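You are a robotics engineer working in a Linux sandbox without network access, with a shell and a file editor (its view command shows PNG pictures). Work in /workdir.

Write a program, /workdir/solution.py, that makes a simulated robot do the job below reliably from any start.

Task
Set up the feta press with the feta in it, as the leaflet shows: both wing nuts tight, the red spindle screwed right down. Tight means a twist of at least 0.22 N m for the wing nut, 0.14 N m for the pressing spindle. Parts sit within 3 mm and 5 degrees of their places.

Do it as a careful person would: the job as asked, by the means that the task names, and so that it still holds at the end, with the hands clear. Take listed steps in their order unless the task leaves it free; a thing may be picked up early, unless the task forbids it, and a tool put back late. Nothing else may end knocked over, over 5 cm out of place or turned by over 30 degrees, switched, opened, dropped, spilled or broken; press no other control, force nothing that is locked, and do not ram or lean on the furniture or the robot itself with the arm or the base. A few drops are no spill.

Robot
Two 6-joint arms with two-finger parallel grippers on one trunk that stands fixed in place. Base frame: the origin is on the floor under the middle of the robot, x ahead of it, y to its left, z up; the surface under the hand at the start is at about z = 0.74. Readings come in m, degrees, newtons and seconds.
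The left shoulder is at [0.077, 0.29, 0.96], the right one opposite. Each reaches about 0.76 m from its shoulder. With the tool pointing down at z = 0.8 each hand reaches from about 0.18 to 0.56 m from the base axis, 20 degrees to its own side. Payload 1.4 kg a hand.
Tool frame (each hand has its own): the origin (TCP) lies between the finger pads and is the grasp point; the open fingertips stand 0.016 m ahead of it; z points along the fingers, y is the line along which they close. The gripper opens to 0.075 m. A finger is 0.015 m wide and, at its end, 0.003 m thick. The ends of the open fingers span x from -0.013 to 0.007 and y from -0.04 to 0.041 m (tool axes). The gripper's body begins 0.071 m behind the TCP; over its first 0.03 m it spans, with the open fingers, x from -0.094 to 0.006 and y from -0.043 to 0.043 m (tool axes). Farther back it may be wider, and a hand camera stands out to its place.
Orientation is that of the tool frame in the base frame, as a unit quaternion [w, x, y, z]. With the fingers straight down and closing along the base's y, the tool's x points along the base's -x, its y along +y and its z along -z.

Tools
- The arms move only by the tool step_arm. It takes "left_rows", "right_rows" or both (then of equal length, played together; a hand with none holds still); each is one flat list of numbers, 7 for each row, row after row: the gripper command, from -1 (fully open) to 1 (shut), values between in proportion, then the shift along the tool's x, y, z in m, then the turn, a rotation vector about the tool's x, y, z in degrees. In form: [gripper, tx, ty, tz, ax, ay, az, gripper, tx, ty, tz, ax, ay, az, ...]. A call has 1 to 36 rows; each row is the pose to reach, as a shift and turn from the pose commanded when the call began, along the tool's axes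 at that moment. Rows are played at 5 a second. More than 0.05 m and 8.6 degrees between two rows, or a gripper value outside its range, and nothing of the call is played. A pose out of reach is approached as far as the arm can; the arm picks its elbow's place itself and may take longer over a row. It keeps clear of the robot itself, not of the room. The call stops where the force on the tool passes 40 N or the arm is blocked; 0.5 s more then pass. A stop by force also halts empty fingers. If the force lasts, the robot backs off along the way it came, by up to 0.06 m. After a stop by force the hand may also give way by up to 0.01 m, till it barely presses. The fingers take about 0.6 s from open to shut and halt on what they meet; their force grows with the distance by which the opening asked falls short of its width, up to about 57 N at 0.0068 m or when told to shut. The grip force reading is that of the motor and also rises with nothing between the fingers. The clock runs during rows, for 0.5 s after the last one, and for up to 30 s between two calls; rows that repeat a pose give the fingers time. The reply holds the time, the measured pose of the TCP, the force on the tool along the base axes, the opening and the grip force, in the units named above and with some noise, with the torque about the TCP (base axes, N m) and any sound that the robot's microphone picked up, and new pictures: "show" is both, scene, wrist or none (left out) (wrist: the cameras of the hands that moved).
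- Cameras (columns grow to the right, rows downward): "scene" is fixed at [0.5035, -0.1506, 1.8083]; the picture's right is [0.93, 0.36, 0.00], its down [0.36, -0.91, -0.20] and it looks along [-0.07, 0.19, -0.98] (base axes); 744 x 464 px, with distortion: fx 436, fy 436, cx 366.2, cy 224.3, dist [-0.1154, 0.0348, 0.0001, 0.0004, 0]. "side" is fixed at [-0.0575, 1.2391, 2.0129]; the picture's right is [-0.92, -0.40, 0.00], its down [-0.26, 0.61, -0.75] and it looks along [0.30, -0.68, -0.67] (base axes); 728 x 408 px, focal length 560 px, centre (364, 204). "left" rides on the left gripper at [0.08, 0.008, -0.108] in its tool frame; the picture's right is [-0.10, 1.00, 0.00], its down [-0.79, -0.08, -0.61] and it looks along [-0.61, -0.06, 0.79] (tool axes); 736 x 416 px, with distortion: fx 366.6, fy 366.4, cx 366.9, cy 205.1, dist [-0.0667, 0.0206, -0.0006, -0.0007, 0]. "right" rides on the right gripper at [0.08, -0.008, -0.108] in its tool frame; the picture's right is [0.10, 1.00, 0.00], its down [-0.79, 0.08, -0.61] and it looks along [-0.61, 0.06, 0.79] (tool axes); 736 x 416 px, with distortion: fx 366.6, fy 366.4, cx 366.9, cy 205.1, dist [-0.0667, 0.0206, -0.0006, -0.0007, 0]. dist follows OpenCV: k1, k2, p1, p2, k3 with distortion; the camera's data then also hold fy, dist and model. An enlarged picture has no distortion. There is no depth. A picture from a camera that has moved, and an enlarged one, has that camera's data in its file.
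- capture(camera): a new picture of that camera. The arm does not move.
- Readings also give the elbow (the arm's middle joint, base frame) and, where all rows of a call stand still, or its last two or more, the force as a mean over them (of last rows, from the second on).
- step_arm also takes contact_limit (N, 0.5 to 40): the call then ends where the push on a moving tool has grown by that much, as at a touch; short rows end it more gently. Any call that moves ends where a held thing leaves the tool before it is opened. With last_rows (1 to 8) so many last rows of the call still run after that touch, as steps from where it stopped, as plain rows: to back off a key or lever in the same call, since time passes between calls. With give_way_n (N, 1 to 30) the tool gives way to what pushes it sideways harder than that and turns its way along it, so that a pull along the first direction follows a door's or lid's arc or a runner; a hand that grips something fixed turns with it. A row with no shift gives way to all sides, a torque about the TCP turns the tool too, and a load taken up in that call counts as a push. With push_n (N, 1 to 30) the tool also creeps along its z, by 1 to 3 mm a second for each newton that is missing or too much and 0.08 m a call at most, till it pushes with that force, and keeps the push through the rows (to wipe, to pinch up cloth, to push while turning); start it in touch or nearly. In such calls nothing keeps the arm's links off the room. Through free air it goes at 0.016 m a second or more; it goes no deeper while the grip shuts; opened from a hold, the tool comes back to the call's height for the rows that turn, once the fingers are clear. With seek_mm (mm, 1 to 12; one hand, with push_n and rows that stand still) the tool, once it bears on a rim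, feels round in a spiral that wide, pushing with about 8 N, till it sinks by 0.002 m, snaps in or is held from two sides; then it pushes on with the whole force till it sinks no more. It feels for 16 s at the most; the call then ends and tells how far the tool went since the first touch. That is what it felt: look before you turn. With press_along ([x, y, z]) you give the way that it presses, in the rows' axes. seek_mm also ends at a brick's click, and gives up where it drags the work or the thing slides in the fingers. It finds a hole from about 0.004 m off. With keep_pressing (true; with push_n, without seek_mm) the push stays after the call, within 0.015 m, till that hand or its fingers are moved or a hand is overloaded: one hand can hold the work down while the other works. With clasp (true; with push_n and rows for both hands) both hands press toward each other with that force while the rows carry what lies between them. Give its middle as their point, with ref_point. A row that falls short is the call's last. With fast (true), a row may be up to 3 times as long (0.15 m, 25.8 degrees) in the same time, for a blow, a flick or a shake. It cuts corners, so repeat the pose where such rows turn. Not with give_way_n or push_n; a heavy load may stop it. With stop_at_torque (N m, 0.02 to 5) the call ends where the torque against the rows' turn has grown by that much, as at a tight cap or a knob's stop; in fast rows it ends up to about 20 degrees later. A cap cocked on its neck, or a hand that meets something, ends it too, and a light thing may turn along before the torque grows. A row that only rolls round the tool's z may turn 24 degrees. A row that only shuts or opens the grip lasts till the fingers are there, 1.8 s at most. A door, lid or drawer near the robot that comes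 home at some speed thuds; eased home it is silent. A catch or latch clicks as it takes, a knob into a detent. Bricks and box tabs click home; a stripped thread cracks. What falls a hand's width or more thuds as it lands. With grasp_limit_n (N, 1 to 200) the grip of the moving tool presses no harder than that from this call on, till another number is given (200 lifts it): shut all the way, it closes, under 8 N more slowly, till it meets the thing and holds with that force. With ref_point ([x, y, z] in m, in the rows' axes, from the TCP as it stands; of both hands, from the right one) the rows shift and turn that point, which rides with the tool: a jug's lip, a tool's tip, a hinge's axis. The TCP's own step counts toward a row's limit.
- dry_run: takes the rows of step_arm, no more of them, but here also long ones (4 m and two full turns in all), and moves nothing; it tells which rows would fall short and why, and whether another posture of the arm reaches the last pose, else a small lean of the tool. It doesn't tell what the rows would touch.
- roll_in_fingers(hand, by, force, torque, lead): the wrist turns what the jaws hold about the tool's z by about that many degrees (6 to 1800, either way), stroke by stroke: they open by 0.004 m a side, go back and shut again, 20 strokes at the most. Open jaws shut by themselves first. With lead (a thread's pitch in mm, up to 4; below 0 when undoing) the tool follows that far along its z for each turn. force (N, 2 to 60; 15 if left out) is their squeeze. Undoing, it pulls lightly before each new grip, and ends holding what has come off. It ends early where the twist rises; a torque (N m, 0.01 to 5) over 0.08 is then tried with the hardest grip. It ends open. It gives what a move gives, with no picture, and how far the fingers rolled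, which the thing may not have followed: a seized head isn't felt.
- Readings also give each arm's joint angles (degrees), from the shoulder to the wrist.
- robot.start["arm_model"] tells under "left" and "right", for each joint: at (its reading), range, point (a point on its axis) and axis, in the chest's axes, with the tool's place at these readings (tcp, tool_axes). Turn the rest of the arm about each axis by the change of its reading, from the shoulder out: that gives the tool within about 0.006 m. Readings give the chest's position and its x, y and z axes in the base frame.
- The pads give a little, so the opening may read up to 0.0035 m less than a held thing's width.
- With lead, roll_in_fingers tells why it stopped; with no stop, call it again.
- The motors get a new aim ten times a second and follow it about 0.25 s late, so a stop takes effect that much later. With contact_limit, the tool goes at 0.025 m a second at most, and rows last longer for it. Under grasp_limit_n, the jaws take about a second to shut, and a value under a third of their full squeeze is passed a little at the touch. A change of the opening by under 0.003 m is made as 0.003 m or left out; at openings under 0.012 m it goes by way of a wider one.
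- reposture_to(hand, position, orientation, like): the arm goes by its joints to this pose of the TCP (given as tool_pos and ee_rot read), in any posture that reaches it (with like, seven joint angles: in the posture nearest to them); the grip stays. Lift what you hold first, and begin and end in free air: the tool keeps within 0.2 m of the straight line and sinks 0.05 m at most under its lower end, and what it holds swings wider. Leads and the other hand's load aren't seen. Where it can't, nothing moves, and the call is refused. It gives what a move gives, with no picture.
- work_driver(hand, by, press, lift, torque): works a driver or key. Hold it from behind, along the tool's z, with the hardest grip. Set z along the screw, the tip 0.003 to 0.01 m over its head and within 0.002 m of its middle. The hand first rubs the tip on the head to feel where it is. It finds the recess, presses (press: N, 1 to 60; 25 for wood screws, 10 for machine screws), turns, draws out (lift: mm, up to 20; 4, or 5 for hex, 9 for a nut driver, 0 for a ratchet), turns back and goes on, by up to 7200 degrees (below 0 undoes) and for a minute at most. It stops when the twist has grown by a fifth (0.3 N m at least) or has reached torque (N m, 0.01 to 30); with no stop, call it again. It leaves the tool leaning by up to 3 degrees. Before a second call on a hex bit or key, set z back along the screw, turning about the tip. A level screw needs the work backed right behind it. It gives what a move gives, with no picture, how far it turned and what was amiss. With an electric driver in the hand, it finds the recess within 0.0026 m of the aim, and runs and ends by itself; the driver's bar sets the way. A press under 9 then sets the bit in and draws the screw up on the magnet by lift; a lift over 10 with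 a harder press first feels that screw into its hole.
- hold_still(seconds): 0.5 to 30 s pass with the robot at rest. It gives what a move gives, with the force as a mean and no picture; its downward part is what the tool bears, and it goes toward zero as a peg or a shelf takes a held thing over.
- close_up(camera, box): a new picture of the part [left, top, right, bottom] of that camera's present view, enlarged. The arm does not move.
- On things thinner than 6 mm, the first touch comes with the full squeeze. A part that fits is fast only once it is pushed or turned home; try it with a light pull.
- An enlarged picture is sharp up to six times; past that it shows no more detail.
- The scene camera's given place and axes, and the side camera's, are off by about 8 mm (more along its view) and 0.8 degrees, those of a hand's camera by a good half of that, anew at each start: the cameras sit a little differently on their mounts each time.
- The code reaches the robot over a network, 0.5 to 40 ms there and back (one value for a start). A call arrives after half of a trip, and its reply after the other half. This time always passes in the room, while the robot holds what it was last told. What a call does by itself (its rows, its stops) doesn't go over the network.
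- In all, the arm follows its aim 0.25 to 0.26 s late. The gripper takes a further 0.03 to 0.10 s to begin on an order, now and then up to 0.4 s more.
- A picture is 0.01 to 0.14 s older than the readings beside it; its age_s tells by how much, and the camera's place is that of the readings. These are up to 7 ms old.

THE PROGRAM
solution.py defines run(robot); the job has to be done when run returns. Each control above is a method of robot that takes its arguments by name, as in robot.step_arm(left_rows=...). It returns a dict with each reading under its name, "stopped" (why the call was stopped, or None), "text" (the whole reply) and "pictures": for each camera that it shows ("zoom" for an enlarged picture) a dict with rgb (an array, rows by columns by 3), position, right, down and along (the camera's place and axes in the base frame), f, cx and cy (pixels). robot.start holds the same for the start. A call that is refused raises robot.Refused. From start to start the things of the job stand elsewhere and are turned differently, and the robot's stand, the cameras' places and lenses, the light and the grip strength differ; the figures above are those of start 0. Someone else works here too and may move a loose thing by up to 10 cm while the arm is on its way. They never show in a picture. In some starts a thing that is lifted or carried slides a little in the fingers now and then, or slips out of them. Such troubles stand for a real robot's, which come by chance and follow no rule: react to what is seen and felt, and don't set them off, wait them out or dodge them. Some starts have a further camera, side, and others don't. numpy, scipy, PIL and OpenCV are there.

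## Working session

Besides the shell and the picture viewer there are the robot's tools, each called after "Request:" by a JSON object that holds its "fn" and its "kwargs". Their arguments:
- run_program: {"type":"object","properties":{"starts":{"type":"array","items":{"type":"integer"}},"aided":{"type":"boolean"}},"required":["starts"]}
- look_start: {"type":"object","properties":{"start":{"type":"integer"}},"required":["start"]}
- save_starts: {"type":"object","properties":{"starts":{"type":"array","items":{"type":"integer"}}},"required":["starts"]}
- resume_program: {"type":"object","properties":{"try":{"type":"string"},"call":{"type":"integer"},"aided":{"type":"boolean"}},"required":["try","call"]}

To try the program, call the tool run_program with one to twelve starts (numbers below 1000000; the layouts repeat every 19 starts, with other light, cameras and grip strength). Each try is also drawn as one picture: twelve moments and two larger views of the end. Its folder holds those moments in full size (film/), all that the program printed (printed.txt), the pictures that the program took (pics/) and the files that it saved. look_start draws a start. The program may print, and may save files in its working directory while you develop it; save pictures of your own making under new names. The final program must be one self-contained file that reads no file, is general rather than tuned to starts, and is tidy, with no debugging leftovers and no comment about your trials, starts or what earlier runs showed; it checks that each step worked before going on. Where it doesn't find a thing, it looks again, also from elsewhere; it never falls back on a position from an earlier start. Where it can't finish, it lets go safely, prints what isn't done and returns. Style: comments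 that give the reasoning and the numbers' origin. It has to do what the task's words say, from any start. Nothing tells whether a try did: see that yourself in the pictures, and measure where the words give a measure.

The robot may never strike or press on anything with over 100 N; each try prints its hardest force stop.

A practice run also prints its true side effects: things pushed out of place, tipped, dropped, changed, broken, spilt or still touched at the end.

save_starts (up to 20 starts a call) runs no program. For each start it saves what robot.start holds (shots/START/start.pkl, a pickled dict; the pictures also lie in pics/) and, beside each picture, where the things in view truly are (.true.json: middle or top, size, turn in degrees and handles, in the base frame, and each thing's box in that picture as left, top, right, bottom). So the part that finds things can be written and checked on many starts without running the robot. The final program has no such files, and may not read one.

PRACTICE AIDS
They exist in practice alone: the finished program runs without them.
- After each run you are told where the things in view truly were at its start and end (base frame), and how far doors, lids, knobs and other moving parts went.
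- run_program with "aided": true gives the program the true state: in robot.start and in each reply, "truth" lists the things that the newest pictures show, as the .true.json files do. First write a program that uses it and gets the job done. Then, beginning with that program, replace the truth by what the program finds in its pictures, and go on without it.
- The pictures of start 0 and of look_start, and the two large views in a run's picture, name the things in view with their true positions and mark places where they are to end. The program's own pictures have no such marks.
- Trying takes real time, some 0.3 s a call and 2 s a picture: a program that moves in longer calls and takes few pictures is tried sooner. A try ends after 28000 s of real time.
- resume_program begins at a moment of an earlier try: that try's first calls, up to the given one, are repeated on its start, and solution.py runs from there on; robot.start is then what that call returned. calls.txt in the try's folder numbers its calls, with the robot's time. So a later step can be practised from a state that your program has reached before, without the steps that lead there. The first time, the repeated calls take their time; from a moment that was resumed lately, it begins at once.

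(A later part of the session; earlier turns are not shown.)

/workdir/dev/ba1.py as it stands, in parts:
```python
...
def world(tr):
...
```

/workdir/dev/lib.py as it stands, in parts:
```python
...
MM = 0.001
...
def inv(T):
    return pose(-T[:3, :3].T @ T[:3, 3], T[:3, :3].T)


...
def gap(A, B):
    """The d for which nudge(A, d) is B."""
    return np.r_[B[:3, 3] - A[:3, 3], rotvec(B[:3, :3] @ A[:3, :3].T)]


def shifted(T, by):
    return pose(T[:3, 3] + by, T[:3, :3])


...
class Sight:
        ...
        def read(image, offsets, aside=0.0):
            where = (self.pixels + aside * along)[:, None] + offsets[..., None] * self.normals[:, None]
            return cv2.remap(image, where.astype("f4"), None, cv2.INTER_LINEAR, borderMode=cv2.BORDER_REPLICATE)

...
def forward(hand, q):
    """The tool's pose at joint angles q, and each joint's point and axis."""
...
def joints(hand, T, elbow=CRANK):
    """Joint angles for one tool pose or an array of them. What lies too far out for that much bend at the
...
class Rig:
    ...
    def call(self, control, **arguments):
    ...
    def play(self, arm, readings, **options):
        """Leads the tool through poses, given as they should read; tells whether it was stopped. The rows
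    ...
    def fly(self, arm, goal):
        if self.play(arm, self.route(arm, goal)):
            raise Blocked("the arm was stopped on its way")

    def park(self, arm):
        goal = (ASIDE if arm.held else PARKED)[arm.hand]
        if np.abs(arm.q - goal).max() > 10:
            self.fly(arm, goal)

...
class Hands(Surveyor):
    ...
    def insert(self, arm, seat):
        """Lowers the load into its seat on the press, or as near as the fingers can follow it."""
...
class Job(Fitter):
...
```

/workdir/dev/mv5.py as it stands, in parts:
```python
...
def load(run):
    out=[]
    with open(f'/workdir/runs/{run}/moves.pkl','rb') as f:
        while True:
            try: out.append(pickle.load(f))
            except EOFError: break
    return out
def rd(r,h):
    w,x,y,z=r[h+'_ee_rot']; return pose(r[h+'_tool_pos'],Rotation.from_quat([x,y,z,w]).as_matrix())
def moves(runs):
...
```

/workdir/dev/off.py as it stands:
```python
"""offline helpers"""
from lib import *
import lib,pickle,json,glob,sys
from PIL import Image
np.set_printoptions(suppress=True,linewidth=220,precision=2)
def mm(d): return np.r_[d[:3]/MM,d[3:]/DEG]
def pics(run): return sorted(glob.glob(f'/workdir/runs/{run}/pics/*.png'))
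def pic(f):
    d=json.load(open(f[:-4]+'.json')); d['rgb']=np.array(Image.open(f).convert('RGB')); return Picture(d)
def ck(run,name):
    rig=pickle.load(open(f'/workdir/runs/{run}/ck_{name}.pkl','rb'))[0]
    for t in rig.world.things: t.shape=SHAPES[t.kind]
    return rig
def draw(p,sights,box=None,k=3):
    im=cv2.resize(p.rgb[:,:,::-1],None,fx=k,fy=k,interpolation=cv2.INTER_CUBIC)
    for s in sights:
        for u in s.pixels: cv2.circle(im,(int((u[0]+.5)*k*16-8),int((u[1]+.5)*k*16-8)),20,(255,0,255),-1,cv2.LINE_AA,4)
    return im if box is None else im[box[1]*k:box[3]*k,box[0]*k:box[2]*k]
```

View /tmp/m.png

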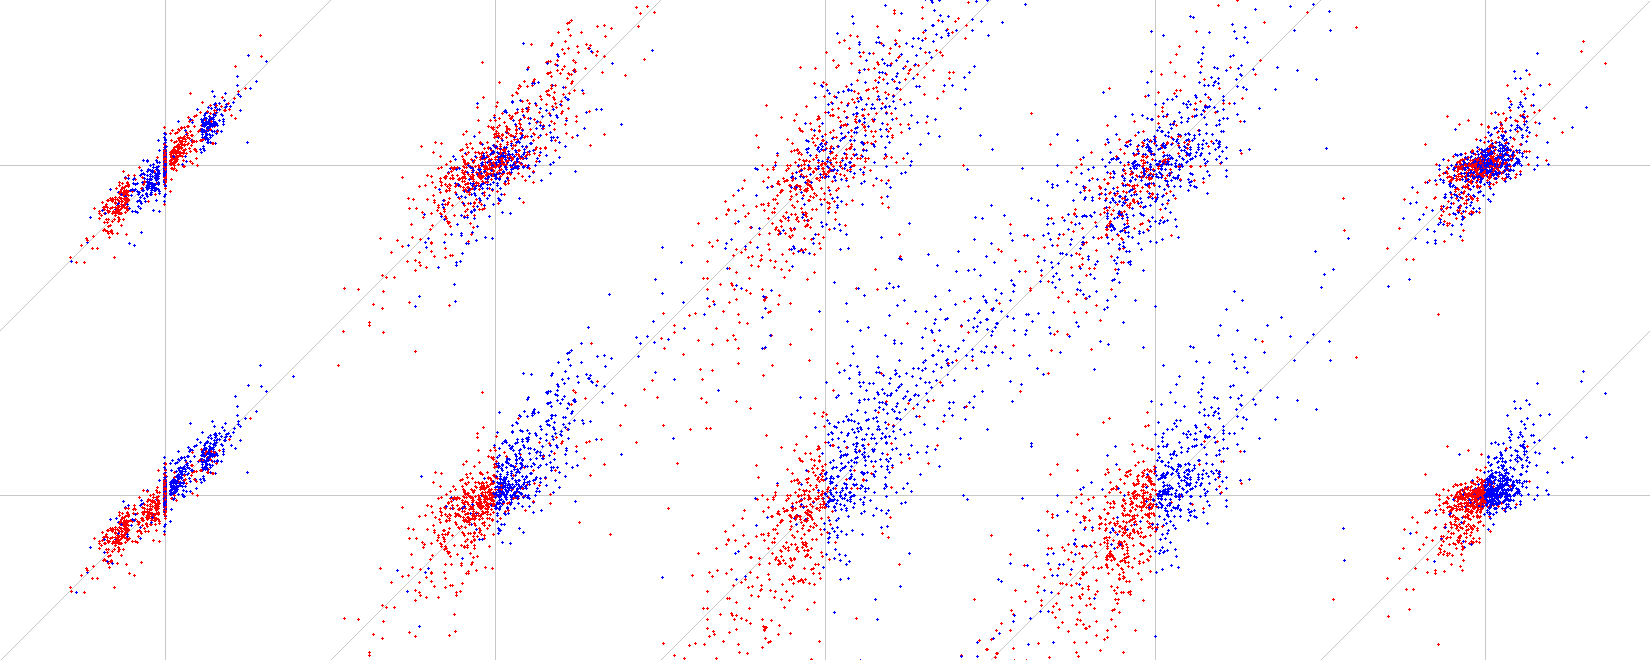

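```bash
cd /workdir/dev; export PYTHONPATH=.:$PYTHONPATH; cat > mv7.py <<'E'
from mv5 import *
import os
runs=[os.path.basename(d) for d in sorted(glob.glob('/workdir/runs/032_*'))]
M=moves(runs)
def ok(m): return m and not m['stop'] and not m['opt']
F=[m for m in M if ok(m) and m['prev'] and not m['prev']['stop'] and m['prev']['prev'] and not m['prev']['prev']['stop'] and m['rows']<=3 and np.linalg.norm(m['step'][:3])<60*MM and np.linalg.norm(m['step'][3:])<5*DEG and abs(m['grip']-m['prev']['grip'])<1e-6]
for name,G in [('small',[m for m in F if np.linalg.norm(m['step'][:3])<4*MM]),('mid',[m for m in F if 4*MM<np.linalg.norm(m['step'][:3])<12*MM]),('large',[m for m in F if np.linalg.norm(m['step'][:3])>12*MM])]:
  print(name,len(G),'mean miss',np.mean([m['miss'][:3]/MM for m in G],0),'sd',np.std([m['miss'][:3]/MM for m in G],0))
  for j in range(6):
    A=np.array([[m['dq'][j],m['prev']['mq'][j],np.tanh(m['prev']['dq'][j]/.3),m['prev']['prev']['mq'][j],np.tanh(m['dq'][j]/.3),1] for m in G]); y=np.array([m['mq'][j] for m in G])
    c=np.linalg.lstsq(A,y,rcond=None)[0]; print('  ',j,c,'sd %.3f -> %.3f'%(y.std(),(y-A@c).std()))
# drift with no command (jaws calls, hold)
J=[m for m in M if m['rows']==1 and np.linalg.norm(m['step'])<1e-6 and not m['stop'] and m['r'][m['h']+'_gripper_force']<1 and m['prev'] and m['prev']['r'][m['h']+'_gripper_force']<1 and not m['prev']['stop']]
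print('still',len(J),np.std([m['miss'][:3]/MM for m in J],0),np.std([m['mq'] for m in J],0))
for j in range(6):
    A=np.array([[m['prev']['mq'][j],np.tanh(m['prev']['dq'][j]/.3),1] for m in J]); y=np.array([m['mq'][j] for m in J])
    c=np.linalg.lstsq(A,y,rcond=None)[0]; print('  ',j,c,'sd %.3f -> %.3f'%(y.std(),(y-A@c).std()))
E
python3 mv7.py
```

```text
small 806 mean miss [ 0.06  0.04 -0.24] sd [0.78 0.64 1.18]
   0 [-0.28 -0.3  -0.01 -0.16  0.04  0.01] sd 0.092 -> 0.085
   1 [ 0.12 -0.27  0.04 -0.19 -0.21  0.02] sd 0.213 -> 0.193
   2 [-0.02 -0.35 -0.02 -0.18 -0.04  0.  ] sd 0.411 -> 0.392
   3 [-0.02 -0.25  0.01 -0.2  -0.11 -0.04] sd 0.320 -> 0.307
   4 [-0.15 -0.05  0.05 -0.12 -0.1  -0.  ] sd 0.151 -> 0.137
   5 [-0.02 -0.23  0.05 -0.12 -0.22  0.01] sd 0.168 -> 0.147
mid 173 mean miss [ 0.02 -0.   -0.08] sd [1.03 0.86 1.45]
   0 [-0.06 -0.25  0.02 -0.15 -0.02 -0.01] sd 0.099 -> 0.086
   1 [-0.02 -0.31  0.1   0.03 -0.15  0.06] sd 0.250 -> 0.222
   2 [-0.04 -0.36 -0.03  0.01  0.06 -0.04] sd 0.485 -> 0.427
   3 [-0.02 -0.37  0.01 -0.08 -0.09 -0.  ] sd 0.380 -> 0.353
   4 [-0.51 -0.26  0.07  0.08 -0.01  0.  ] sd 0.226 -> 0.139
   5 [-0.01 -0.16  0.08 -0.19 -0.2  -0.03] sd 0.201 -> 0.166
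large 305 mean miss [-0.13 -0.02 -0.8 ] sd [1.47 1.09 2.7 ]
   0 [ 0.01 -0.22  0.01 -0.11 -0.04 -0.  ] sd 0.127 -> 0.124
   1 [ 0.   -0.38  0.06 -0.18 -0.25  0.05] sd 0.397 -> 0.320
   2 [-0.11 -0.4  -0.03 -0.22  0.25  0.22] sd 0.843 -> 0.741
   3 [-0.03 -0.25 -0.03 -0.1  -0.07 -0.13] sd 0.728 -> 0.654
   4 [-0.24 -0.15  0.07 -0.11 -0.07 -0.01] sd 0.210 -> 0.168
   5 [ 0.02 -0.16  0.07 -0.17 -0.19 -0.  ] sd 0.205 -> 0.170
still 112 [0.48 0.43 0.74] [0.07 0.17 0.35 0.25 0.13 0.13]
   0 [-0.02  0.01 -0.  ] sd 0.067 -> 0.066
   1 [-0.09  0.    0.04] sd 0.174 -> 0.165
   2 [-0.06 -0.03  0.01] sd 0.348 -> 0.342
   3 [-0.11  0.06  0.  ] sd 0.247 -> 0.231
   4 [-0.17  0.02 -0.  ] sd 0.130 -> 0.113
   5 [-0.11  0.04  0.  ] sd 0.134 -> 0.118
```

```bash
cd /workdir; grep -n "start_thread\|TROUBLE\|leg " runs/032_start52/log.txt | cut -c1-170 | tail -40; dev/lg 032_start52 405 450 170 | grep -v "route rows\|see base\|see green\|see tray\|see drain\|see mould\|see plate\|see bar\|see tube\|see nut" | head -70
```

```text
426: 216  315.9  leg plate left grasp [ 0.  0. 33.] z [0.0, 0.0, -1.0] y [0.26, 0.97, 0.0] direct cpu 1.0
452: 234  334.8  leg plate left grasp [ 1.5 -0.3 34.4] z [0.0, -0.01, -1.0] y [0.26, 0.97, -0.01] direct cpu 0.1
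497: 248  349.5  leg tube left grasp [-0.6 -2.2 83.7] z [0.07, 0.25, -0.97] y [0.97, -0.26, -0.0] direct cpu 0.7
525: 267  368.3  leg tube left grasp [-0.6 -2.8 83.6] z [0.06, 0.25, -0.97] y [0.97, -0.26, -0.01] direct cpu 0.2
580: 287  392.8  leg tube left grasp [-2.   1.2 83.7] z [0.22, -0.13, -0.97] y [0.5, 0.87, 0.0] direct cpu 0.2
604: 304  410.3  leg tube left grasp [-1.2  0.6 82.1] z [0.23, -0.13, -0.97] y [0.5, 0.87, 0.01] direct cpu 0.2
655: 326  431.9  leg bar right grasp [28.   2.8 15.4] z [0.0, -0.41, -0.91] y [-0.0, -0.91, 0.41] direct cpu 11.5
675: 338  464.6  leg bar right grasp [28.6  3.5 14.5] z [0.02, -0.42, -0.91] y [0.0, -0.91, 0.42] direct cpu 0.1
723: 355  483.8 >> start_thread nut 
724: 355  483.8  leg nut right grasp [-3.4 10.5 21.1] z [0.29, -0.88, -0.38] y [0.95, 0.31, 0.0] via [383.2 -72.9 743.5] cpu 3.9
746: 369  504.0  !! start_thread the fingers missed the nut
747: 369  504.0 TROUBLE the fingers missed the nut
749: 369  504.0 >> start_thread nut 
750: 369  504.0  leg nut right grasp [-3.6 11.  19.6] z [0.3, -0.92, -0.26] y [0.95, 0.31, 0.0] via [449.4   7.3 743.5] cpu 3.4
758: 372  509.0  !! start_thread the nut isn't where it was
759: 372  509.0 TROUBLE the nut isn't where it was
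771: 384  520.2 >> start_thread nut 
772: 384  520.2  leg nut right grasp [ 0.   6.  26.9] z [0.0, -0.5, -0.87] y [1.0, 0.0, 0.0] direct cpu 0.3
798: 401  538.7  leg nut right grasp [ 0.   5.8 26.2] z [0.0, -0.49, -0.87] y [1.0, -0.0, 0.0] direct cpu 0.3
927: 475  600.9  !! start_thread the nut doesn't find its thread
928: 475  600.9 TROUBLE the nut doesn't find its thread
937: 480  610.4 >> start_thread nut 
938: 480  610.4  leg nut left grasp [ 0.   3.1 28.1] z [0.0, -0.26, -0.97] y [-1.0, -0.0, -0.0] direct cpu 0.3
948: 484  624.3  !! start_thread the nut isn't where it was
949: 484  624.3 TROUBLE the nut isn't where it was
973: 490  635.1 >> start_thread nut 
974: 490  635.1  leg nut left grasp [ 0.   3.1 28.1] z [0.0, -0.26, -0.97] y [-1.0, -0.0, -0.0] direct cpu 0.3
983: 493  638.0  !! start_thread the nut isn't where it was
984: 493  638.0 TROUBLE the nut isn't where it was
1008: 499  649.6 >> start_thread nut 
1009: 499  649.6  leg nut left grasp [ 0.   3.1 28.1] z [0.0, -0.26, -0.97] y [-1.0, -0.0, -0.0] direct cpu 0.3
1020: 502  652.4  !! start_thread the nut isn't where it was
1021: 502  652.4 TROUBLE the nut isn't where it was
1045: 508  663.8 >> start_thread nut 
1046: 508  663.8  leg nut left grasp [ 0.   3.1 28.1] z [0.0, -0.26, -0.97] y [-1.0, -0.0, -0.0] direct cpu 0.3
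1057: 511  666.7  !! start_thread the nut isn't where it was
1058: 511  666.7 TROUBLE the nut isn't where it was
1082: 517  678.0 >> start_thread nut 
1083: 517  678.0  leg nut left grasp [ 0.   3.1 28.1] z [0.0, -0.26, -0.97] y [-1.0, -0.0, -0.0] direct cpu 0.3
1094: 520  680.9  !! start_thread the nut isn't where it was
 405 549.2 step r 5 p [299. 153.3 922.] q [57 52 43 72 27 -57] w41.0 g30 F [1.58, 2.15, 0.17] M [0.03, -0.02, 0.02] 
 407 549.2 aim [-2.6 0.2 22. 0.4 0.3 1.] stray 2.8 infingers [-0.2 -0.1 -1. -0.1 -0.7 -0.1]
 407 549.2 >> line_up right 
 408 550.5 step r 2 p [301.3 152.9 910.2] q [56 53 45 70 26 -56] w41.0 g30 F [0.5, 1.5, 0.0] M [-0.04, 0.01, 0.0] 
 409 551.6 step r 2 p [301.3 153.6 903.8] q [57 52 47 68 26 -55] w41.0 g30 F [2.3, 2.1, 0.5] M [-0.01, 0.01, 0.0] 
 410 552.5 step r 2 p [300.8 153.1 908.] q [56 52 47 68 26 -56] w41.0 g30 F [1.1, 1.9, 0.1] M [0.0, 0.01, 0.01] 
 411 553.4 step r 2 p [301.4 153.3 908.3] q [56 52 47 68 26 -56] w41.0 g30 F [0.0, -0.7, -0.5] M [0.0, 0.01, 0.0] 
 411 553.4 steer miss [0.3 0.1 1.3 0. -0.1 -0.2]
 413 553.4 aim [1.7 -0.4 8. 0.1 -0.1 -0.4] stray 1.8 infingers [-0.2 -0.1 -1. -0.1 -0.8 -0.1]
 414 554.8 step r 2 p [301.6 153. 908.1] q [57 52 47 69 26 -56] w41.0 g30 F [-0.1, -1.7, -0.8] M [-0.01, 0.02, 0.0] 
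 415 555.8 step r 2 p [300.8 154.4 908.1] q [57 52 46 69 26 -56] w41.0 g30 F [-0.4, -0.3, 0.6] M [-0.01, -0.01, -0.03] 
 416 556.7 step r 2 p [299.7 153.1 905.5] q [57 52 47 68 26 -56] w41.0 g30 F [1.2, 0.2, 0.8] M [-0.01, 0.02, 0.02] 
 417 557.6 step r 2 p [300.5 154.6 908.3] q [57 52 46 69 26 -56] w41.0 g30 F [-0.8, -1.7, -0.8] M [0.01, -0.01, 0.0] 
 417 557.6 steer miss [0.2 1.1 1.3 0.1 -0.2 0.1]
 419 557.6 aim [0.6 0.9 8.6 0.1 -0. 0.2] stray 1.1 infingers [-0.2 -0.1 -1. -0.1 -0.8 -0.2]
 420 559.3 step r 2 {'contact_limit': 4} p [299.9 153.8 899.6] q [57 52 48 67 26 -56] w41.0 g30 F [-2.2, -1.8, -3.4] M [0.06, 0.03, -0.05] STOP stopped in row 1 (right ha
 421 560.3 step r 2 p [301.1 153.6 903.9] q [57 53 46 69 25 -56] w41.0 g30 F [0.1, 0.5, -0.3] M [-0.01, -0.03, 0.02] 
 421 560.3 >> line_up right 
 422 561.2 step r 2 p [298.4 154. 907.7] q [57 52 48 68 26 -56] w41.0 g30 F [0.8, 3.0, -1.4] M [-0.01, -0.02, -0.01] 
 423 562.1 step r 2 p [299.3 155. 910.1] q [57 52 47 68 26 -56] w41.0 g30 F [-0.5, -0.3, -0.9] M [0.04, -0.02, 0.0] 
 424 563.1 step r 2 p [299.6 152.4 907.1] q [56 51 48 68 26 -56] w41.0 g30 F [0.7, 1.6, 1.1] M [-0.03, 0.01, -0.02] 
 425 564.0 step r 2 p [300.8 153.9 907.1] q [57 52 47 68 26 -56] w41.0 g30 F [-1.3, -2.5, -1.1] M [0.03, -0.01, 0.0] 
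 425 564.0 steer miss [0.9 0.2 0.1 0.1 -0.1 -0.1]
 427 564.0 aim [1. 1.4 7.2 0.4 0.3 -0.4] stray 1.8 infingers [-0.2 0. -1. -0.3 -1.3 -0.]
 428 565.4 step r 2 p [298.6 151.7 904.8] q [57 52 48 68 25 -56] w41.0 g30 F [1.5, 2.6, 0.6] M [-0.02, 0.02, -0.03] 
 429 566.4 step r 2 p [299.6 153.4 910.5] q [57 52 46 69 25 -56] w41.0 g30 F [-1.1, -2.0, -0.8] M [0.01, -0.01, -0.04] 
 430 567.3 step r 2 p [299.9 152.5 907.9] q [57 52 47 69 25 -56] w41.0 g30 F [-0.7, -0.9, 0.1] M [-0.04, -0.04, 0.0] 
 431 568.2 step r 2 p [300.1 151.5 905.6] q [57 52 47 69 25 -56] w41.0 g30 F [0.6, 0.9, -0.6] M [-0.03, -0.02, -0.01] 
 431 568.2 steer miss [0.4 -1.3 -1.4 -0.3 0.2 -0.1]
 433 568.2 aim [-0.2 -1.7 5.3 -0.1 0.4 -0.1] stray 1.7 infingers [-0.2 0.1 -1. -0.4 -1.6 0.]
 434 569.7 step r 2 p [299.4 153.5 906.4] q [57 52 47 69 25 -56] w41.0 g30 F [-1.5, -1.6, -0.6] M [0.01, 0.06, -0.02] 
 435 570.6 step r 2 p [300.7 154.3 908.] q [57 53 46 69 25 -56] w41.0 g30 F [0.0, 0.9, 0.1] M [0.02, -0.01, 0.01] 
 436 571.5 step r 2 p [299.6 152.6 904.7] q [57 52 47 69 25 -56] w41.0 g30 F [1.4, 1.9, 0.7] M [0.04, 0.03, -0.01] 
 437 572.5 step r 2 p [301.8 154.6 909.2] q [57 52 46 69 25 -56] w41.0 g30 F [-1.3, -1.6, -0.5] M [0.01, 0.02, 0.01] 
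 437 572.5 steer miss [1.7 1.4 2.1 0.4 -0.4 0.1]
 439 572.5 aim [1.8 2. 9.4 0.5 -0.2 0.1] stray 2.7 infingers [-0.3 0.1 -1. -0.4 -1.8 -0.]
 440 573.9 step r 2 p [299.9 151.5 904.5] q [57 52 47 69 25 -56] w41.0 g30 F [1.4, 1.9, -0.1] M [0.04, 0.05, 0.03] 
 441 574.8 step r 2 p [300.2 153.7 908.6] q [57 52 46 69 25 -56] w41.0 g30 F [0.7, 1.6, -0.9] M [0.0, 0.0, -0.04] 
 442 575.7 step r 2 p [299.2 152. 905.7] q [57 52 47 68 25 -56] w41.0 g30 F [0.9, 1.8, -0.2] M [-0.01, 0.02, 0.0] 
 443 576.7 step r 2 p [300.7 154.4 909.2] q [57 52 46 69 25 -56] w41.0 g30 F [-0.8, -2.3, -0.5] M [0.01, -0.01, 0.01] 
 443 576.7 steer miss [0.7 1.6 2.2 0.3 -0.1 -0.1]
 445 576.7 aim [1.2 1.3 9.2 0.4 0. -0.1] stray 1.7 infingers [-0.3 0.1 -1. -0.5 -2. 0.]
 446 578.4 step r 2 {'contact_limit': 4} p [299.8 153.6 900.1] q [57 52 48 67 25 -56] w41.0 g30 F [-2.5, -2.8, -1.1] M [0.03, -0.01, 0.0] STOP stopped in row 1 (right han
 447 579.4 step r 2 p [299.9 153.9 907.3] q [57 52 47 69 25 -56] w41.0 g30 F [-1.0, -0.7, -0.5] M [-0.04, 0.0, -0.02] 
 447 579.4 >> line_up right 
 448 580.3 step r 2 p [300.8 153.3 908.4] q [57 53 45 70 25 -56] w41.0 g30 F [-2.0, -1.8, -0.1] M [-0.01, -0.02, -0.06] 
 449 581.2 step r 2 p [300.6 151.4 904.2] q [57 52 47 69 25 -56] w41.0 g30 F [1.5, 2.5, 0.3] M [0.04, -0.05, -0.02] 
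 450 582.2 step r 2 p [302. 154.1 909.1] q [57 52 45 69 24 -56] w41.0 g30 F [0.0, -0.8, -0.6] M [0.02, 0.0, -0.01] 
```

```bash
cd /workdir; cat > solution.py <<'E'
import sys; sys.path.insert(0,'/workdir/dev')
import dv
from lib import *
def run(robot):
    R=Job(robot)
    for a in R.arms: R.park(a)
    arm=R.world.arms['right']
    for q in ([57,42,47,68,26,-56],[20,20,95,60,0,0]):
        q=np.array(q,float)
        R.fly(arm,q); T=forward('right',q)[0]
        for k,(dz,n) in enumerate([(0,2),(-0.012,2),(0.003,2),(-0.003,2),(0.012,8),(-0.003,8),(0.003,8)]):
            T=shifted(T,dz*Z); R.play(arm,[T]*n); out=[gap(T,arm.read)[:3]/MM]
            for _ in range(8):
                R.call('hold_still',seconds=0.5); out.append(gap(T,arm.read)[:3]/MM)
            print(dz,n); print(np.array(out).T)
E
```

```text
(no output)
```

Request:
{"fn": "run_program", "kwargs": {"starts": [52], "aided": true}}

```text
start 52: the program ran to its end; ended at 159 s after 131 calls; force stops 0; side effects: none; picture: runs/033_start52/film.png
truly, at the start (base frame, m): press base middle [0.507, 0.08, 0.807], turned -24.0 degrees; drip tray middle [0.614, 0.296, 0.761], turned -102.0 degrees; drain plate middle [0.495, 0.321, 0.766], turned -102.0 degrees; cheese mould middle [0.369, 0.335, 0.779], turned 105.0 degrees; feta block middle [0.304, -0.283, 0.76], turned -76.0 degrees; pressing plate middle [0.329, -0.127, 0.767], turned 57.0 degrees; cross bar middle [0.615, -0.199, 0.769], turned -82.0 degrees; spacer tube middle [0.482, 0.456, 0.795], turned -102.0 degrees; spacer tube middle [0.58, 0.436, 0.795], turned -102.0 degrees; wing nut middle [0.506, -0.196, 0.76], turned 83.0 degrees; wing nut middle [0.399, -0.255, 0.76], turned 169.0 degrees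; pressing spindle middle [0.562, -0.304, 0.773], turned 108.0 degrees; green prep board middle [0.496, -0.215, 0.757], turned -82.0 degrees; white prep board middle [0.511, 0.353, 0.753], turned -102.0 degrees
truly, at the end (base frame, m): press base middle [0.507, 0.08, 0.807], turned -24.0 degrees; drip tray middle [0.614, 0.296, 0.761], turned -102.0 degrees; drain plate middle [0.495, 0.321, 0.766], turned -102.0 degrees; cheese mould middle [0.369, 0.335, 0.779], turned 105.0 degrees; feta block middle [0.304, -0.283, 0.76], turned -76.0 degrees; pressing plate middle [0.329, -0.127, 0.767], turned 57.0 degrees; cross bar middle [0.615, -0.199, 0.769], turned -82.0 degrees; spacer tube middle [0.482, 0.456, 0.795], turned -102.0 degrees; spacer tube middle [0.58, 0.436, 0.795], turned -102.0 degrees; wing nut middle [0.506, -0.196, 0.76], turned 83.0 degrees; wing nut middle [0.399, -0.255, 0.76], turned 169.0 degrees; pressing spindle middle [0.562, -0.304, 0.773], turned 108.0 degrees; green prep board middle [0.496, -0.215, 0.757], turned -82.0 degrees; red lead middle [0.656, -0.46, 0.743]
0 2
[[ 1.8  1.8  1.8  1.8  1.8  1.8  1.8  1.8  1.8]
 [ 0.8  0.7  0.7  0.6  0.6  0.6  0.6  0.5  0.5]
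 [-0.7 -0.7 -0.7 -0.7 -0.7 -0.7 -0.7 -0.7 -0.7]]
-0.012 2
[[-1.9 -1.9 -1.9 -2.  -2.  -2.  -2.  -2.  -2. ]
 [-1.9 -2.  -2.  -2.  -2.  -2.  -2.  -2.  -2.1]
 [-1.4 -1.5 -1.4 -1.4 -1.4 -1.4 -1.3 -1.3 -1.3]]
0.003 2
[[-0.7 -0.7 -0.7 -0.7 -0.7 -0.7 -0.7 -0.7 -0.7]
 [ 0.4  0.4  0.4  0.4  0.4  0.4  0.4  0.4  0.4]
 [ 0.5  0.6  0.6  0.7  0.7  0.8  0.8  0.9  0.9]]
-0.003 2
[[0.3 0.3 0.3 0.3 0.3 0.3 0.3 0.3 0.3]
 [0.2 0.2 0.1 0.1 0.1 0.1 0.1 0.1 0.1]
 [3.2 3.1 3.  3.  2.9 2.9 2.8 2.8 2.7]]
0.012 8
[[ 1.4  1.4  1.4  1.5  1.5  1.5  1.5  1.5  1.5]
 [-0.2 -0.2 -0.2 -0.2 -0.2 -0.1 -0.1 -0.1 -0.1]
 [ 0.5  0.5  0.5  0.5  0.5  0.5  0.5  0.5  0.5]]
-0.003 8
[[ 0.   0.1  0.1  0.1  0.1  0.1  0.1  0.1  0.1]
 [-0.  -0.  -0.   0.1  0.1  0.1  0.1  0.1  0.1]
 [-0.4 -0.4 -0.4 -0.3 -0.3 -0.4 -0.4 -0.4 -0.4]]
0.003 8
[[-0.8 -0.8 -0.9 -0.9 -0.9 -0.9 -0.9 -0.9 -0.9]
 [-0.6 -0.6 -0.6 -0.6 -0.6 -0.6 -0.7 -0.7 -0.7]
 [-3.  -3.  -3.  -3.  -2.9 -2.9 -2.9 -2.8 -2.8]]
0 2
[[0.7 0.7 0.6 0.6 0.6 0.6 0.6 0.6 0.6]
 [0.4 0.3 0.3 0.3 0.3 0.2 0.2 0.2 0.2]
 [0.1 0.1 0.1 0.2 0.2 0.2 0.2 0.2 0.2]]
-0.012 2
[[-0.2 -0.2 -0.2 -0.3 -0.3 -0.3 -0.4 -0.4 -0.4]
 [ 0.1  0.   0.   0.   0.   0.   0.   0.   0. ]
 [ 0.7  0.6  0.6  0.5  0.5  0.5  0.4  0.4  0.4]]
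0.003 2
[[ 2.1  2.3  2.3  2.4  2.4  2.5  2.5  2.5  2.6]
 [ 0.7 -0.3 -0.3 -0.3 -0.3 -0.3 -0.3 -0.3 -0.3]
 [-0.8 -0.5 -0.5 -0.5 -0.4 -0.4 -0.4 -0.4 -0.4]]
-0.003 2
[[-1.8 -1.8 -1.9 -1.9 -1.9 -1.9 -1.9 -2.  -2. ]
 [-0.7 -0.6 -0.6 -0.6 -0.6 -0.6 -0.7 -0.7 -0.7]
 [-0.2 -0.2 -0.2 -0.2 -0.2 -0.2 -0.2 -0.2 -0.2]]
0.012 8
[[ 1.3  1.3  1.4  1.4  1.4  1.5  1.5  1.3  1.3]
 [ 0.4  0.4  0.4  0.4  0.4  0.4 -0.4 -0.3 -0.3]
 [-1.1 -1.1 -1.  -1.  -0.9 -0.9 -0.3 -0.3 -0.3]]
-0.003 8
[[-0.2 -0.3 -0.3 -0.3 -0.3 -0.3 -0.3 -0.4 -0.4]
 [ 0.   0.   0.   0.   0.   0.   0.   0.   0. ]
 [ 0.3  0.3  0.3  0.3  0.3  0.3  0.3  0.3  0.3]]
0.003 8
[[ 0.2  0.2  0.2  0.3  0.3  0.3  0.4  0.4  0.4]
 [ 0.2  0.3  0.3  0.3  0.3  0.3  0.3  0.3  0.4]
 [-1.7 -1.6 -1.6 -1.5 -1.5 -1.4 -1.4 -1.3 -1.3]]
```

```bash
cd /workdir; cat > solution.py <<'E'
import sys; sys.path.insert(0,'/workdir/dev')
import dv,pickle
from lib import *
np.set_printoptions(precision=2)
def run(robot):
    R=Job(robot)
    for a in R.arms: R.park(a)
    arm=R.world.arms['right']; rng=np.random.default_rng(1); D={}
    for q in ([57,42,47,68,26,-56],[20,20,95,60,0,0]):
        q=np.array(q,float)
        R.fly(arm,q); R.call('hold_still',seconds=1); C=arm.read.copy()
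        for size,n,opt in [(0,1,{}),(0,2,{}),(0,6,{}),(1.5,1,{}),(1.5,2,{}),(6,1,{}),(6,2,{}),(6,1,{'contact_limit':15})]:
            out=[]; C0=C.copy()
            for k in range(24):
                to=shifted(C0,rng.normal(size=3)*size*MM*0.7*(k<23)); d=(inv(C)@to)[:3,3]; C=to
                r=R.call('step_arm',right_rows=[-1.0,*map(float,d),0,0,0]*n,**opt); out.append(np.r_[gap(C,arm.read)[:3]/MM,arm.q-joints('right',C)])
            out=np.array(out); D[tuple(q),size,n,bool(opt)]=out; o=out-out.mean(0)
            print(size,n,opt,'mean',out.mean(0)[:3],'sd',out.std(0)[:3],'diff sd',np.diff(out,axis=0).std(0)[:3],'ac',((o[1:]*o[:-1]).sum(0)/(o*o).sum(0))[3:])
    pickle.dump(D,open('D.pkl','wb'))
E
```

```text
(no output)
```

Request:
{"fn": "run_program", "kwargs": {"starts": [52], "aided": true}}

```text
start 52: the program ran to its end; ended at 393 s after 391 calls; force stops 0; side effects: none; picture: runs/034_start52/film.png
truly, at the start (base frame, m): press base middle [0.507, 0.08, 0.807], turned -24.0 degrees; drip tray middle [0.614, 0.296, 0.761], turned -102.0 degrees; drain plate middle [0.495, 0.321, 0.766], turned -102.0 degrees; cheese mould middle [0.369, 0.335, 0.779], turned 105.0 degrees; feta block middle [0.304, -0.283, 0.76], turned -76.0 degrees; pressing plate middle [0.329, -0.127, 0.767], turned 57.0 degrees; cross bar middle [0.615, -0.199, 0.769], turned -82.0 degrees; spacer tube middle [0.482, 0.456, 0.795], turned -102.0 degrees; spacer tube middle [0.58, 0.436, 0.795], turned -102.0 degrees; wing nut middle [0.506, -0.196, 0.76], turned 83.0 degrees; wing nut middle [0.399, -0.255, 0.76], turned 169.0 degrees; pressing spindle middle [0.562, -0.304, 0.773], turned 108.0 degrees; green prep board middle [0.496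, -0.215, 0.757], turned -82.0 degrees; white prep board middle [0.511, 0.353, 0.753], turned -102.0 degrees
truly, at the end (base frame, m): press base middle [0.507, 0.08, 0.807], turned -24.0 degrees; drip tray middle [0.614, 0.296, 0.761], turned -102.0 degrees; drain plate middle [0.495, 0.321, 0.766], turned -102.0 degrees; cheese mould middle [0.369, 0.335, 0.779], turned 105.0 degrees; feta block middle [0.304, -0.283, 0.76], turned -76.0 degrees; pressing plate middle [0.329, -0.127, 0.767], turned 57.0 degrees; cross bar middle [0.615, -0.199, 0.769], turned -82.0 degrees; spacer tube middle [0.482, 0.456, 0.795], turned -102.0 degrees; spacer tube middle [0.58, 0.436, 0.795], turned -102.0 degrees; wing nut middle [0.506, -0.196, 0.76], turned 83.0 degrees; wing nut middle [0.399, -0.255, 0.76], turned 169.0 degrees; pressing spindle middle [0.562, -0.304, 0.773], turned 108.0 degrees; green prep board middle [0.496, -0.215, 0.757], turned -82.0 degrees; red lead middle [0.656, -0.46, 0.743]
0 1 {} mean [ 0.2   0.08 -0.02] sd [0.08 0.04 0.04] diff sd [0.03 0.02 0.02] ac [0.72 0.8  0.78 0.75 0.72 0.72]
solution.py:18: RuntimeWarning: invalid value encountered in divide
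  print(size,n,opt,'mean',out.mean(0)[:3],'sd',out.std(0)[:3],'diff sd',np.diff(out,axis=0).std(0)[:3],'ac',((o[1:]*o[:-1]).sum(0)/(o*o).sum(0))[3:])
0 2 {} mean [ 0.3   0.1  -0.25] sd [0.   0.   0.09] diff sd [0.   0.   0.03] ac [ nan 0.81 0.81 0.81  nan  nan]
0 6 {} mean [ 0.24  0.07 -0.53] sd [0.05 0.05 0.07] diff sd [0.02 0.02 0.03] ac [0.81 0.82 0.8  0.83 0.84 0.85]
1.5 1 {} mean [ 1.88 -0.58 -0.05] sd [1.12 0.61 1.16] diff sd [0.58 0.68 1.57] ac [0.82 0.66 0.73 0.63 0.6  0.75]
1.5 2 {} mean [ 2.06 -0.44 -0.26] sd [0.6  0.91 1.19] diff sd [0.56 0.82 1.76] ac [ 0.48  0.55  0.58  0.3  -0.06 -0.01]
6 1 {} mean [ 1.9  -0.79 -0.87] sd [0.65 0.79 1.59] diff sd [0.74 0.91 2.49] ac [ 0.23  0.04  0.49  0.2  -0.01 -0.01]
6 2 {} mean [ 1.62 -1.02 -0.68] sd [0.63 1.04 1.44] diff sd [0.8  0.85 2.08] ac [ 0.07  0.58  0.67  0.22 -0.39 -0.19]
6 1 {'contact_limit': 15} mean [ 0.85 -0.1  -0.28] sd [0.7  0.78 1.42] diff sd [0.8  0.92 2.06] ac [0.23 0.25 0.31 0.1  0.19 0.16]
0 1 {} mean [-0.17 -0.07  0.05] sd [0.05 0.05 0.05] diff sd [0.02 0.02 0.02] ac [0.79 0.89 0.79 0.8  0.66 0.71]
0 2 {} mean [-0.19 -0.18  0.24] sd [0.03 0.04 0.06] diff sd [0.02 0.02 0.03] ac [0.6  0.86 0.85 0.85 0.85 0.61]
0 6 {} mean [ 0.33 -0.46  0.4 ] sd [0.27 0.17 0.04] diff sd [0.12 0.06 0.04] ac [0.85 0.84 0.82 0.81 0.85 0.82]
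1.5 1 {} mean [ 1.17 -0.25 -1.36] sd [0.61 0.41 0.73] diff sd [0.68 0.52 0.9 ] ac [ 0.19  0.27  0.12 -0.03 -0.01  0.07]
1.5 2 {} mean [ 0.94 -0.42 -1.77] sd [0.63 0.52 0.64] diff sd [0.71 0.44 0.82] ac [0.38 0.11 0.47 0.15 0.18 0.26]
6 1 {} mean [ 0.92 -0.8  -2.21] sd [0.83 0.78 0.98] diff sd [1.14 1.05 1.46] ac [-0.08  0.22  0.4   0.06  0.07 -0.19]
6 2 {} mean [ 1.34 -0.43 -2.38] sd [1.36 0.93 0.91] diff sd [1.47 0.85 1.27] ac [ 0.71 -0.01  0.52  0.04 -0.05 -0.12]
6 1 {'contact_limit': 15} mean [ 1.15 -0.61 -2.1 ] sd [0.67 0.81 1.02] diff sd [0.88 0.86 1.39] ac [ 0.43  0.14  0.4   0.07 -0.27 -0.02]
```

```bash
cd /workdir/dev; export PYTHONPATH=.:$PYTHONPATH; cat > mv7.py <<'E'
from mv5 import *
D=pickle.load(open('/workdir/runs/034_start52/D.pkl','rb'))
L=[x for x in load('034_start52') if x[1]=='step_arm' and 'right_rows' in x[2]]
keys=list(D); 
Q=np.array([joints('right',rd(x[4],'right')) for x in L])
# align
idx=[i for i,x in enumerate(L) if len(x[2]['right_rows'])<=42 and x[2]['right_rows'][-3:]==[0,0,0]]
print(len(idx))
E=np.vstack([D[k][:,3:] for k in keys]); Q=Q[idx]; Cq=Q-E
W=400
im=np.full((W*2,W*4,3),255,'u1')
for row in (0,1):
  for j in range(4):
    o=np.array([W*j+W//2,W*row+W//2]); k=130
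    cv2.line(im,(o[0]-W//2,o[1]),(o[0]+W//2,o[1]),(200,200,200)); cv2.line(im,(o[0],o[1]-W//2),(o[0],o[1]+W//2),(200,200,200))
    s=slice(row*192+72,row*192+192); e=E[s,j]; e=e-e.mean(); c=Cq[s,j]
    for i in range(1,len(e)):
        pull=c[i]-c[i-1]-e[i-1]
        cv2.circle(im,(int(o[0]+k*np.clip(pull,-1.5,1.5)),int(o[1]-k*e[i])),2,(0,0,255) if c[i]>c[i-1] else (255,0,0),-1)
cv2.imwrite('/tmp/m.png',im)
for i in range(72,110): print(Cq[i]-Cq[i-1],Q[i]-Q[i-1],E[i])
E
python3 mv7.py
```

```text
384
[ 0.03 -0.21  0.45 -0.25 -0.01  0.03] [0. 0. 0. 0. 0. 0.] [-0.05  0.39 -0.66  0.41  0.03 -0.08]
[-0.06  0.21 -0.63  0.45  0.02 -0.06] [-0.07 -0.01 -0.36  0.17  0.05 -0.11] [-0.06  0.17 -0.38  0.13  0.05 -0.14]
[ 0.05 -0.19  0.69 -0.52 -0.02  0.05] [ 0.05  0.16  0.04  0.14  0.11 -0.  ] [-0.06  0.53 -1.03  0.78  0.18 -0.19]
[-0.06 -0.29  0.2   0.11  0.02 -0.06] [-0.08 -0.24  0.55 -0.05 -0.13  0.04] [-0.08  0.58 -0.68  0.62  0.03 -0.1 ]
[ 0.1   0.    0.04 -0.09 -0.04  0.1 ] [ 0.04 -0.14  0.22 -0.1  -0.02  0.05] [-0.14  0.44 -0.51  0.61  0.05 -0.16]
[-0.14  0.24  0.17 -0.34  0.06 -0.15] [-0.06  0.08  0.11 -0.17  0.03 -0.07] [-0.07  0.28 -0.57  0.79  0.02 -0.08]
[ 0.04  0.28 -0.63  0.33 -0.02  0.04] [ 0.    0.01 -0.04  0.03  0.    0.  ] [-0.11  0.01  0.02  0.49  0.04 -0.12]
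[-0.1  -0.2   0.26 -0.02  0.04 -0.11] [-0.09  0.24 -0.63  0.2   0.06 -0.14] [-0.1   0.45 -0.87  0.71  0.05 -0.15]
[ 0.11  0.15 -0.57  0.38 -0.04  0.11] [-0.03  0.12 -0.78  0.44  0.03 -0.07] [-0.23  0.43 -1.08  0.77  0.13 -0.34]
[ 0.32  0.15 -0.04 -0.25 -0.13  0.33] [ 0.27  0.24 -0.19 -0.12 -0.08  0.11] [-0.28  0.52 -1.23  0.89  0.17 -0.55]
[-0.09 -0.35  0.53 -0.15  0.04 -0.09] [-0.1   0.05  0.03  0.2   0.02 -0.06] [-0.29  0.91 -1.74  1.24  0.15 -0.52]
[-0.27  0.17 -0.38  0.33  0.11 -0.27] [-0.19 -0.   -0.33  0.14  0.07 -0.07] [-0.22  0.74 -1.68  1.05  0.12 -0.32]
[-0.02 -0.07 -0.06  0.14  0.01 -0.02] [-0.1  -0.01 -0.1   0.15  0.01 -0.  ] [-0.3   0.79 -1.72  1.06  0.12 -0.3 ]
[ 0.07 -0.28  0.63 -0.38 -0.03  0.07] [ 0.07 -0.26  0.8  -0.21 -0.01 -0.01] [-0.29  0.82 -1.56  1.24  0.13 -0.38]
[-0.05  0.33 -0.34  0.03  0.02 -0.06] [-0.17  0.28 -0.52  0.07  0.05 -0.12] [-0.41  0.77 -1.74  1.28  0.17 -0.44]
[-0.13 -0.47  0.84 -0.32  0.05 -0.13] [-0.06 -0.29  0.82 -0.28  0.   -0.02] [-0.34  0.94 -1.75  1.32  0.12 -0.33]
[ 0.09  0.1  -0.42  0.28 -0.04  0.09] [ 0.08  0.31 -0.64  0.46 -0.   -0.11] [-0.35  1.15 -1.97  1.49  0.15 -0.54]
[ 0.17  0.61 -0.81  0.13 -0.07  0.17] [ 0.15  0.45 -0.96  0.09 -0.01  0.04] [-0.36  1.   -2.11  1.45  0.2  -0.66]
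[ 0.02 -0.48  1.21 -0.74 -0.01  0.02] [ 0.02 -0.48  1.93 -0.98 -0.02  0.  ] [-0.36  0.99 -1.39  1.22  0.2  -0.68]
[-0.47  0.76 -1.76  1.21  0.19 -0.48] [-0.37  0.32 -1.38  0.58  0.13 -0.17] [-0.27  0.55 -1.01  0.59  0.14 -0.37]
[ 0.29 -0.45  1.05 -0.73 -0.11  0.29] [ 0.24 -0.34  1.31 -0.55 -0.08  0.07] [-0.31  0.66 -0.76  0.77  0.17 -0.6 ]
[ 0.09  0.38 -0.98  0.56 -0.03  0.09] [ 0.04  0.2  -1.06  0.25  0.02 -0.01] [-0.35  0.48 -0.84  0.46  0.22 -0.7 ]
[ 0.07 -0.39  0.8  -0.44 -0.03  0.07] [ 0.09 -0.02  0.11  0.11 -0.02  0.04] [-0.33  0.86 -1.53  1.01  0.23 -0.74]
[-0.06  0.01 -0.24  0.26  0.03 -0.07] [-0.02 -0.1   0.17 -0.06  0.01 -0.02] [-0.29  0.76 -1.13  0.69  0.21 -0.69]
[ 0.13 -0.5   1.08 -0.64 -0.05  0.14] [ 0.06 -0.3   0.68  0.   -0.01 -0.1 ] [-0.37  0.95 -1.53  1.33  0.25 -0.93]
[-0.23  0.88 -1.95  1.17  0.09 -0.24] [-0.22  0.77 -2.14  0.82  0.07 -0.01] [-0.35  0.84 -1.73  0.99  0.22 -0.7 ]
[ 0.1  -0.35  0.99 -0.69 -0.04  0.1 ] [ 0.14 -0.19  0.9  -0.15 -0.07  0.03] [-0.31  1.   -1.82  1.54  0.19 -0.77]
[ 0.05  0.69 -1.31  0.6  -0.02  0.05] [ 0.04  0.58 -1.29  0.1   0.13  0.01] [-0.32  0.9  -1.81  1.04  0.35 -0.81]
[ 0.   -0.97  1.72 -0.75 -0.    0.  ] [ 0.05 -0.55  1.67 -0.43 -0.05  0.08] [-0.27  1.32 -1.86  1.36  0.29 -0.73]
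[ 0.03  0.09 -0.2   0.1  -0.01  0.03] [ 0.03 -0.09 -0.04 -0.11  0.01 -0.01] [-0.27  1.14 -1.71  1.15  0.32 -0.77]
[-0.24  0.55 -1.11  0.67  0.1  -0.24] [-0.13  0.09 -0.69  0.14 -0.07  0.02] [-0.17  0.67 -1.28  0.62  0.15 -0.51]
[ 0.03 -0.1  -0.11  0.19 -0.01  0.03] [ 0.05 -0.18  0.47 -0.04  0.09 -0.05] [-0.15  0.59 -0.7   0.4   0.25 -0.59]
[ 0.14 -0.75  1.75 -1.06 -0.05  0.14] [ 0.07 -0.71  1.8  -0.75 -0.01 -0.01] [-0.21  0.62 -0.65  0.7   0.3  -0.74]
[-0.1  -0.03 -0.03  0.11  0.04 -0.1 ] [-0.1   0.09 -0.46  0.05  0.02 -0.02] [-0.21  0.75 -1.08  0.65  0.28 -0.66]
[ 0.36  0.52 -0.87  0.19 -0.14  0.37] [ 0.25  0.28 -0.8   0.18 -0.04  0.11] [-0.33  0.51 -1.01  0.64  0.38 -0.91]
[-0.27 -0.53  0.97 -0.32  0.11 -0.27] [-0.2  -0.08  0.46 -0.11 -0.11  0.08] [-0.26  0.96 -1.52  0.85  0.16 -0.56]
[-0.05  0.    0.13 -0.1   0.02 -0.06] [-0.07  0.02 -0.05  0.05  0.03 -0.07] [-0.27  0.98 -1.69  1.01  0.17 -0.57]
[ 0.03  0.37 -1.1   0.71 -0.01  0.03] [ 0.07  0.01 -0.58  0.3   0.1   0.05] [-0.23  0.62 -1.18  0.6   0.29 -0.55]
```

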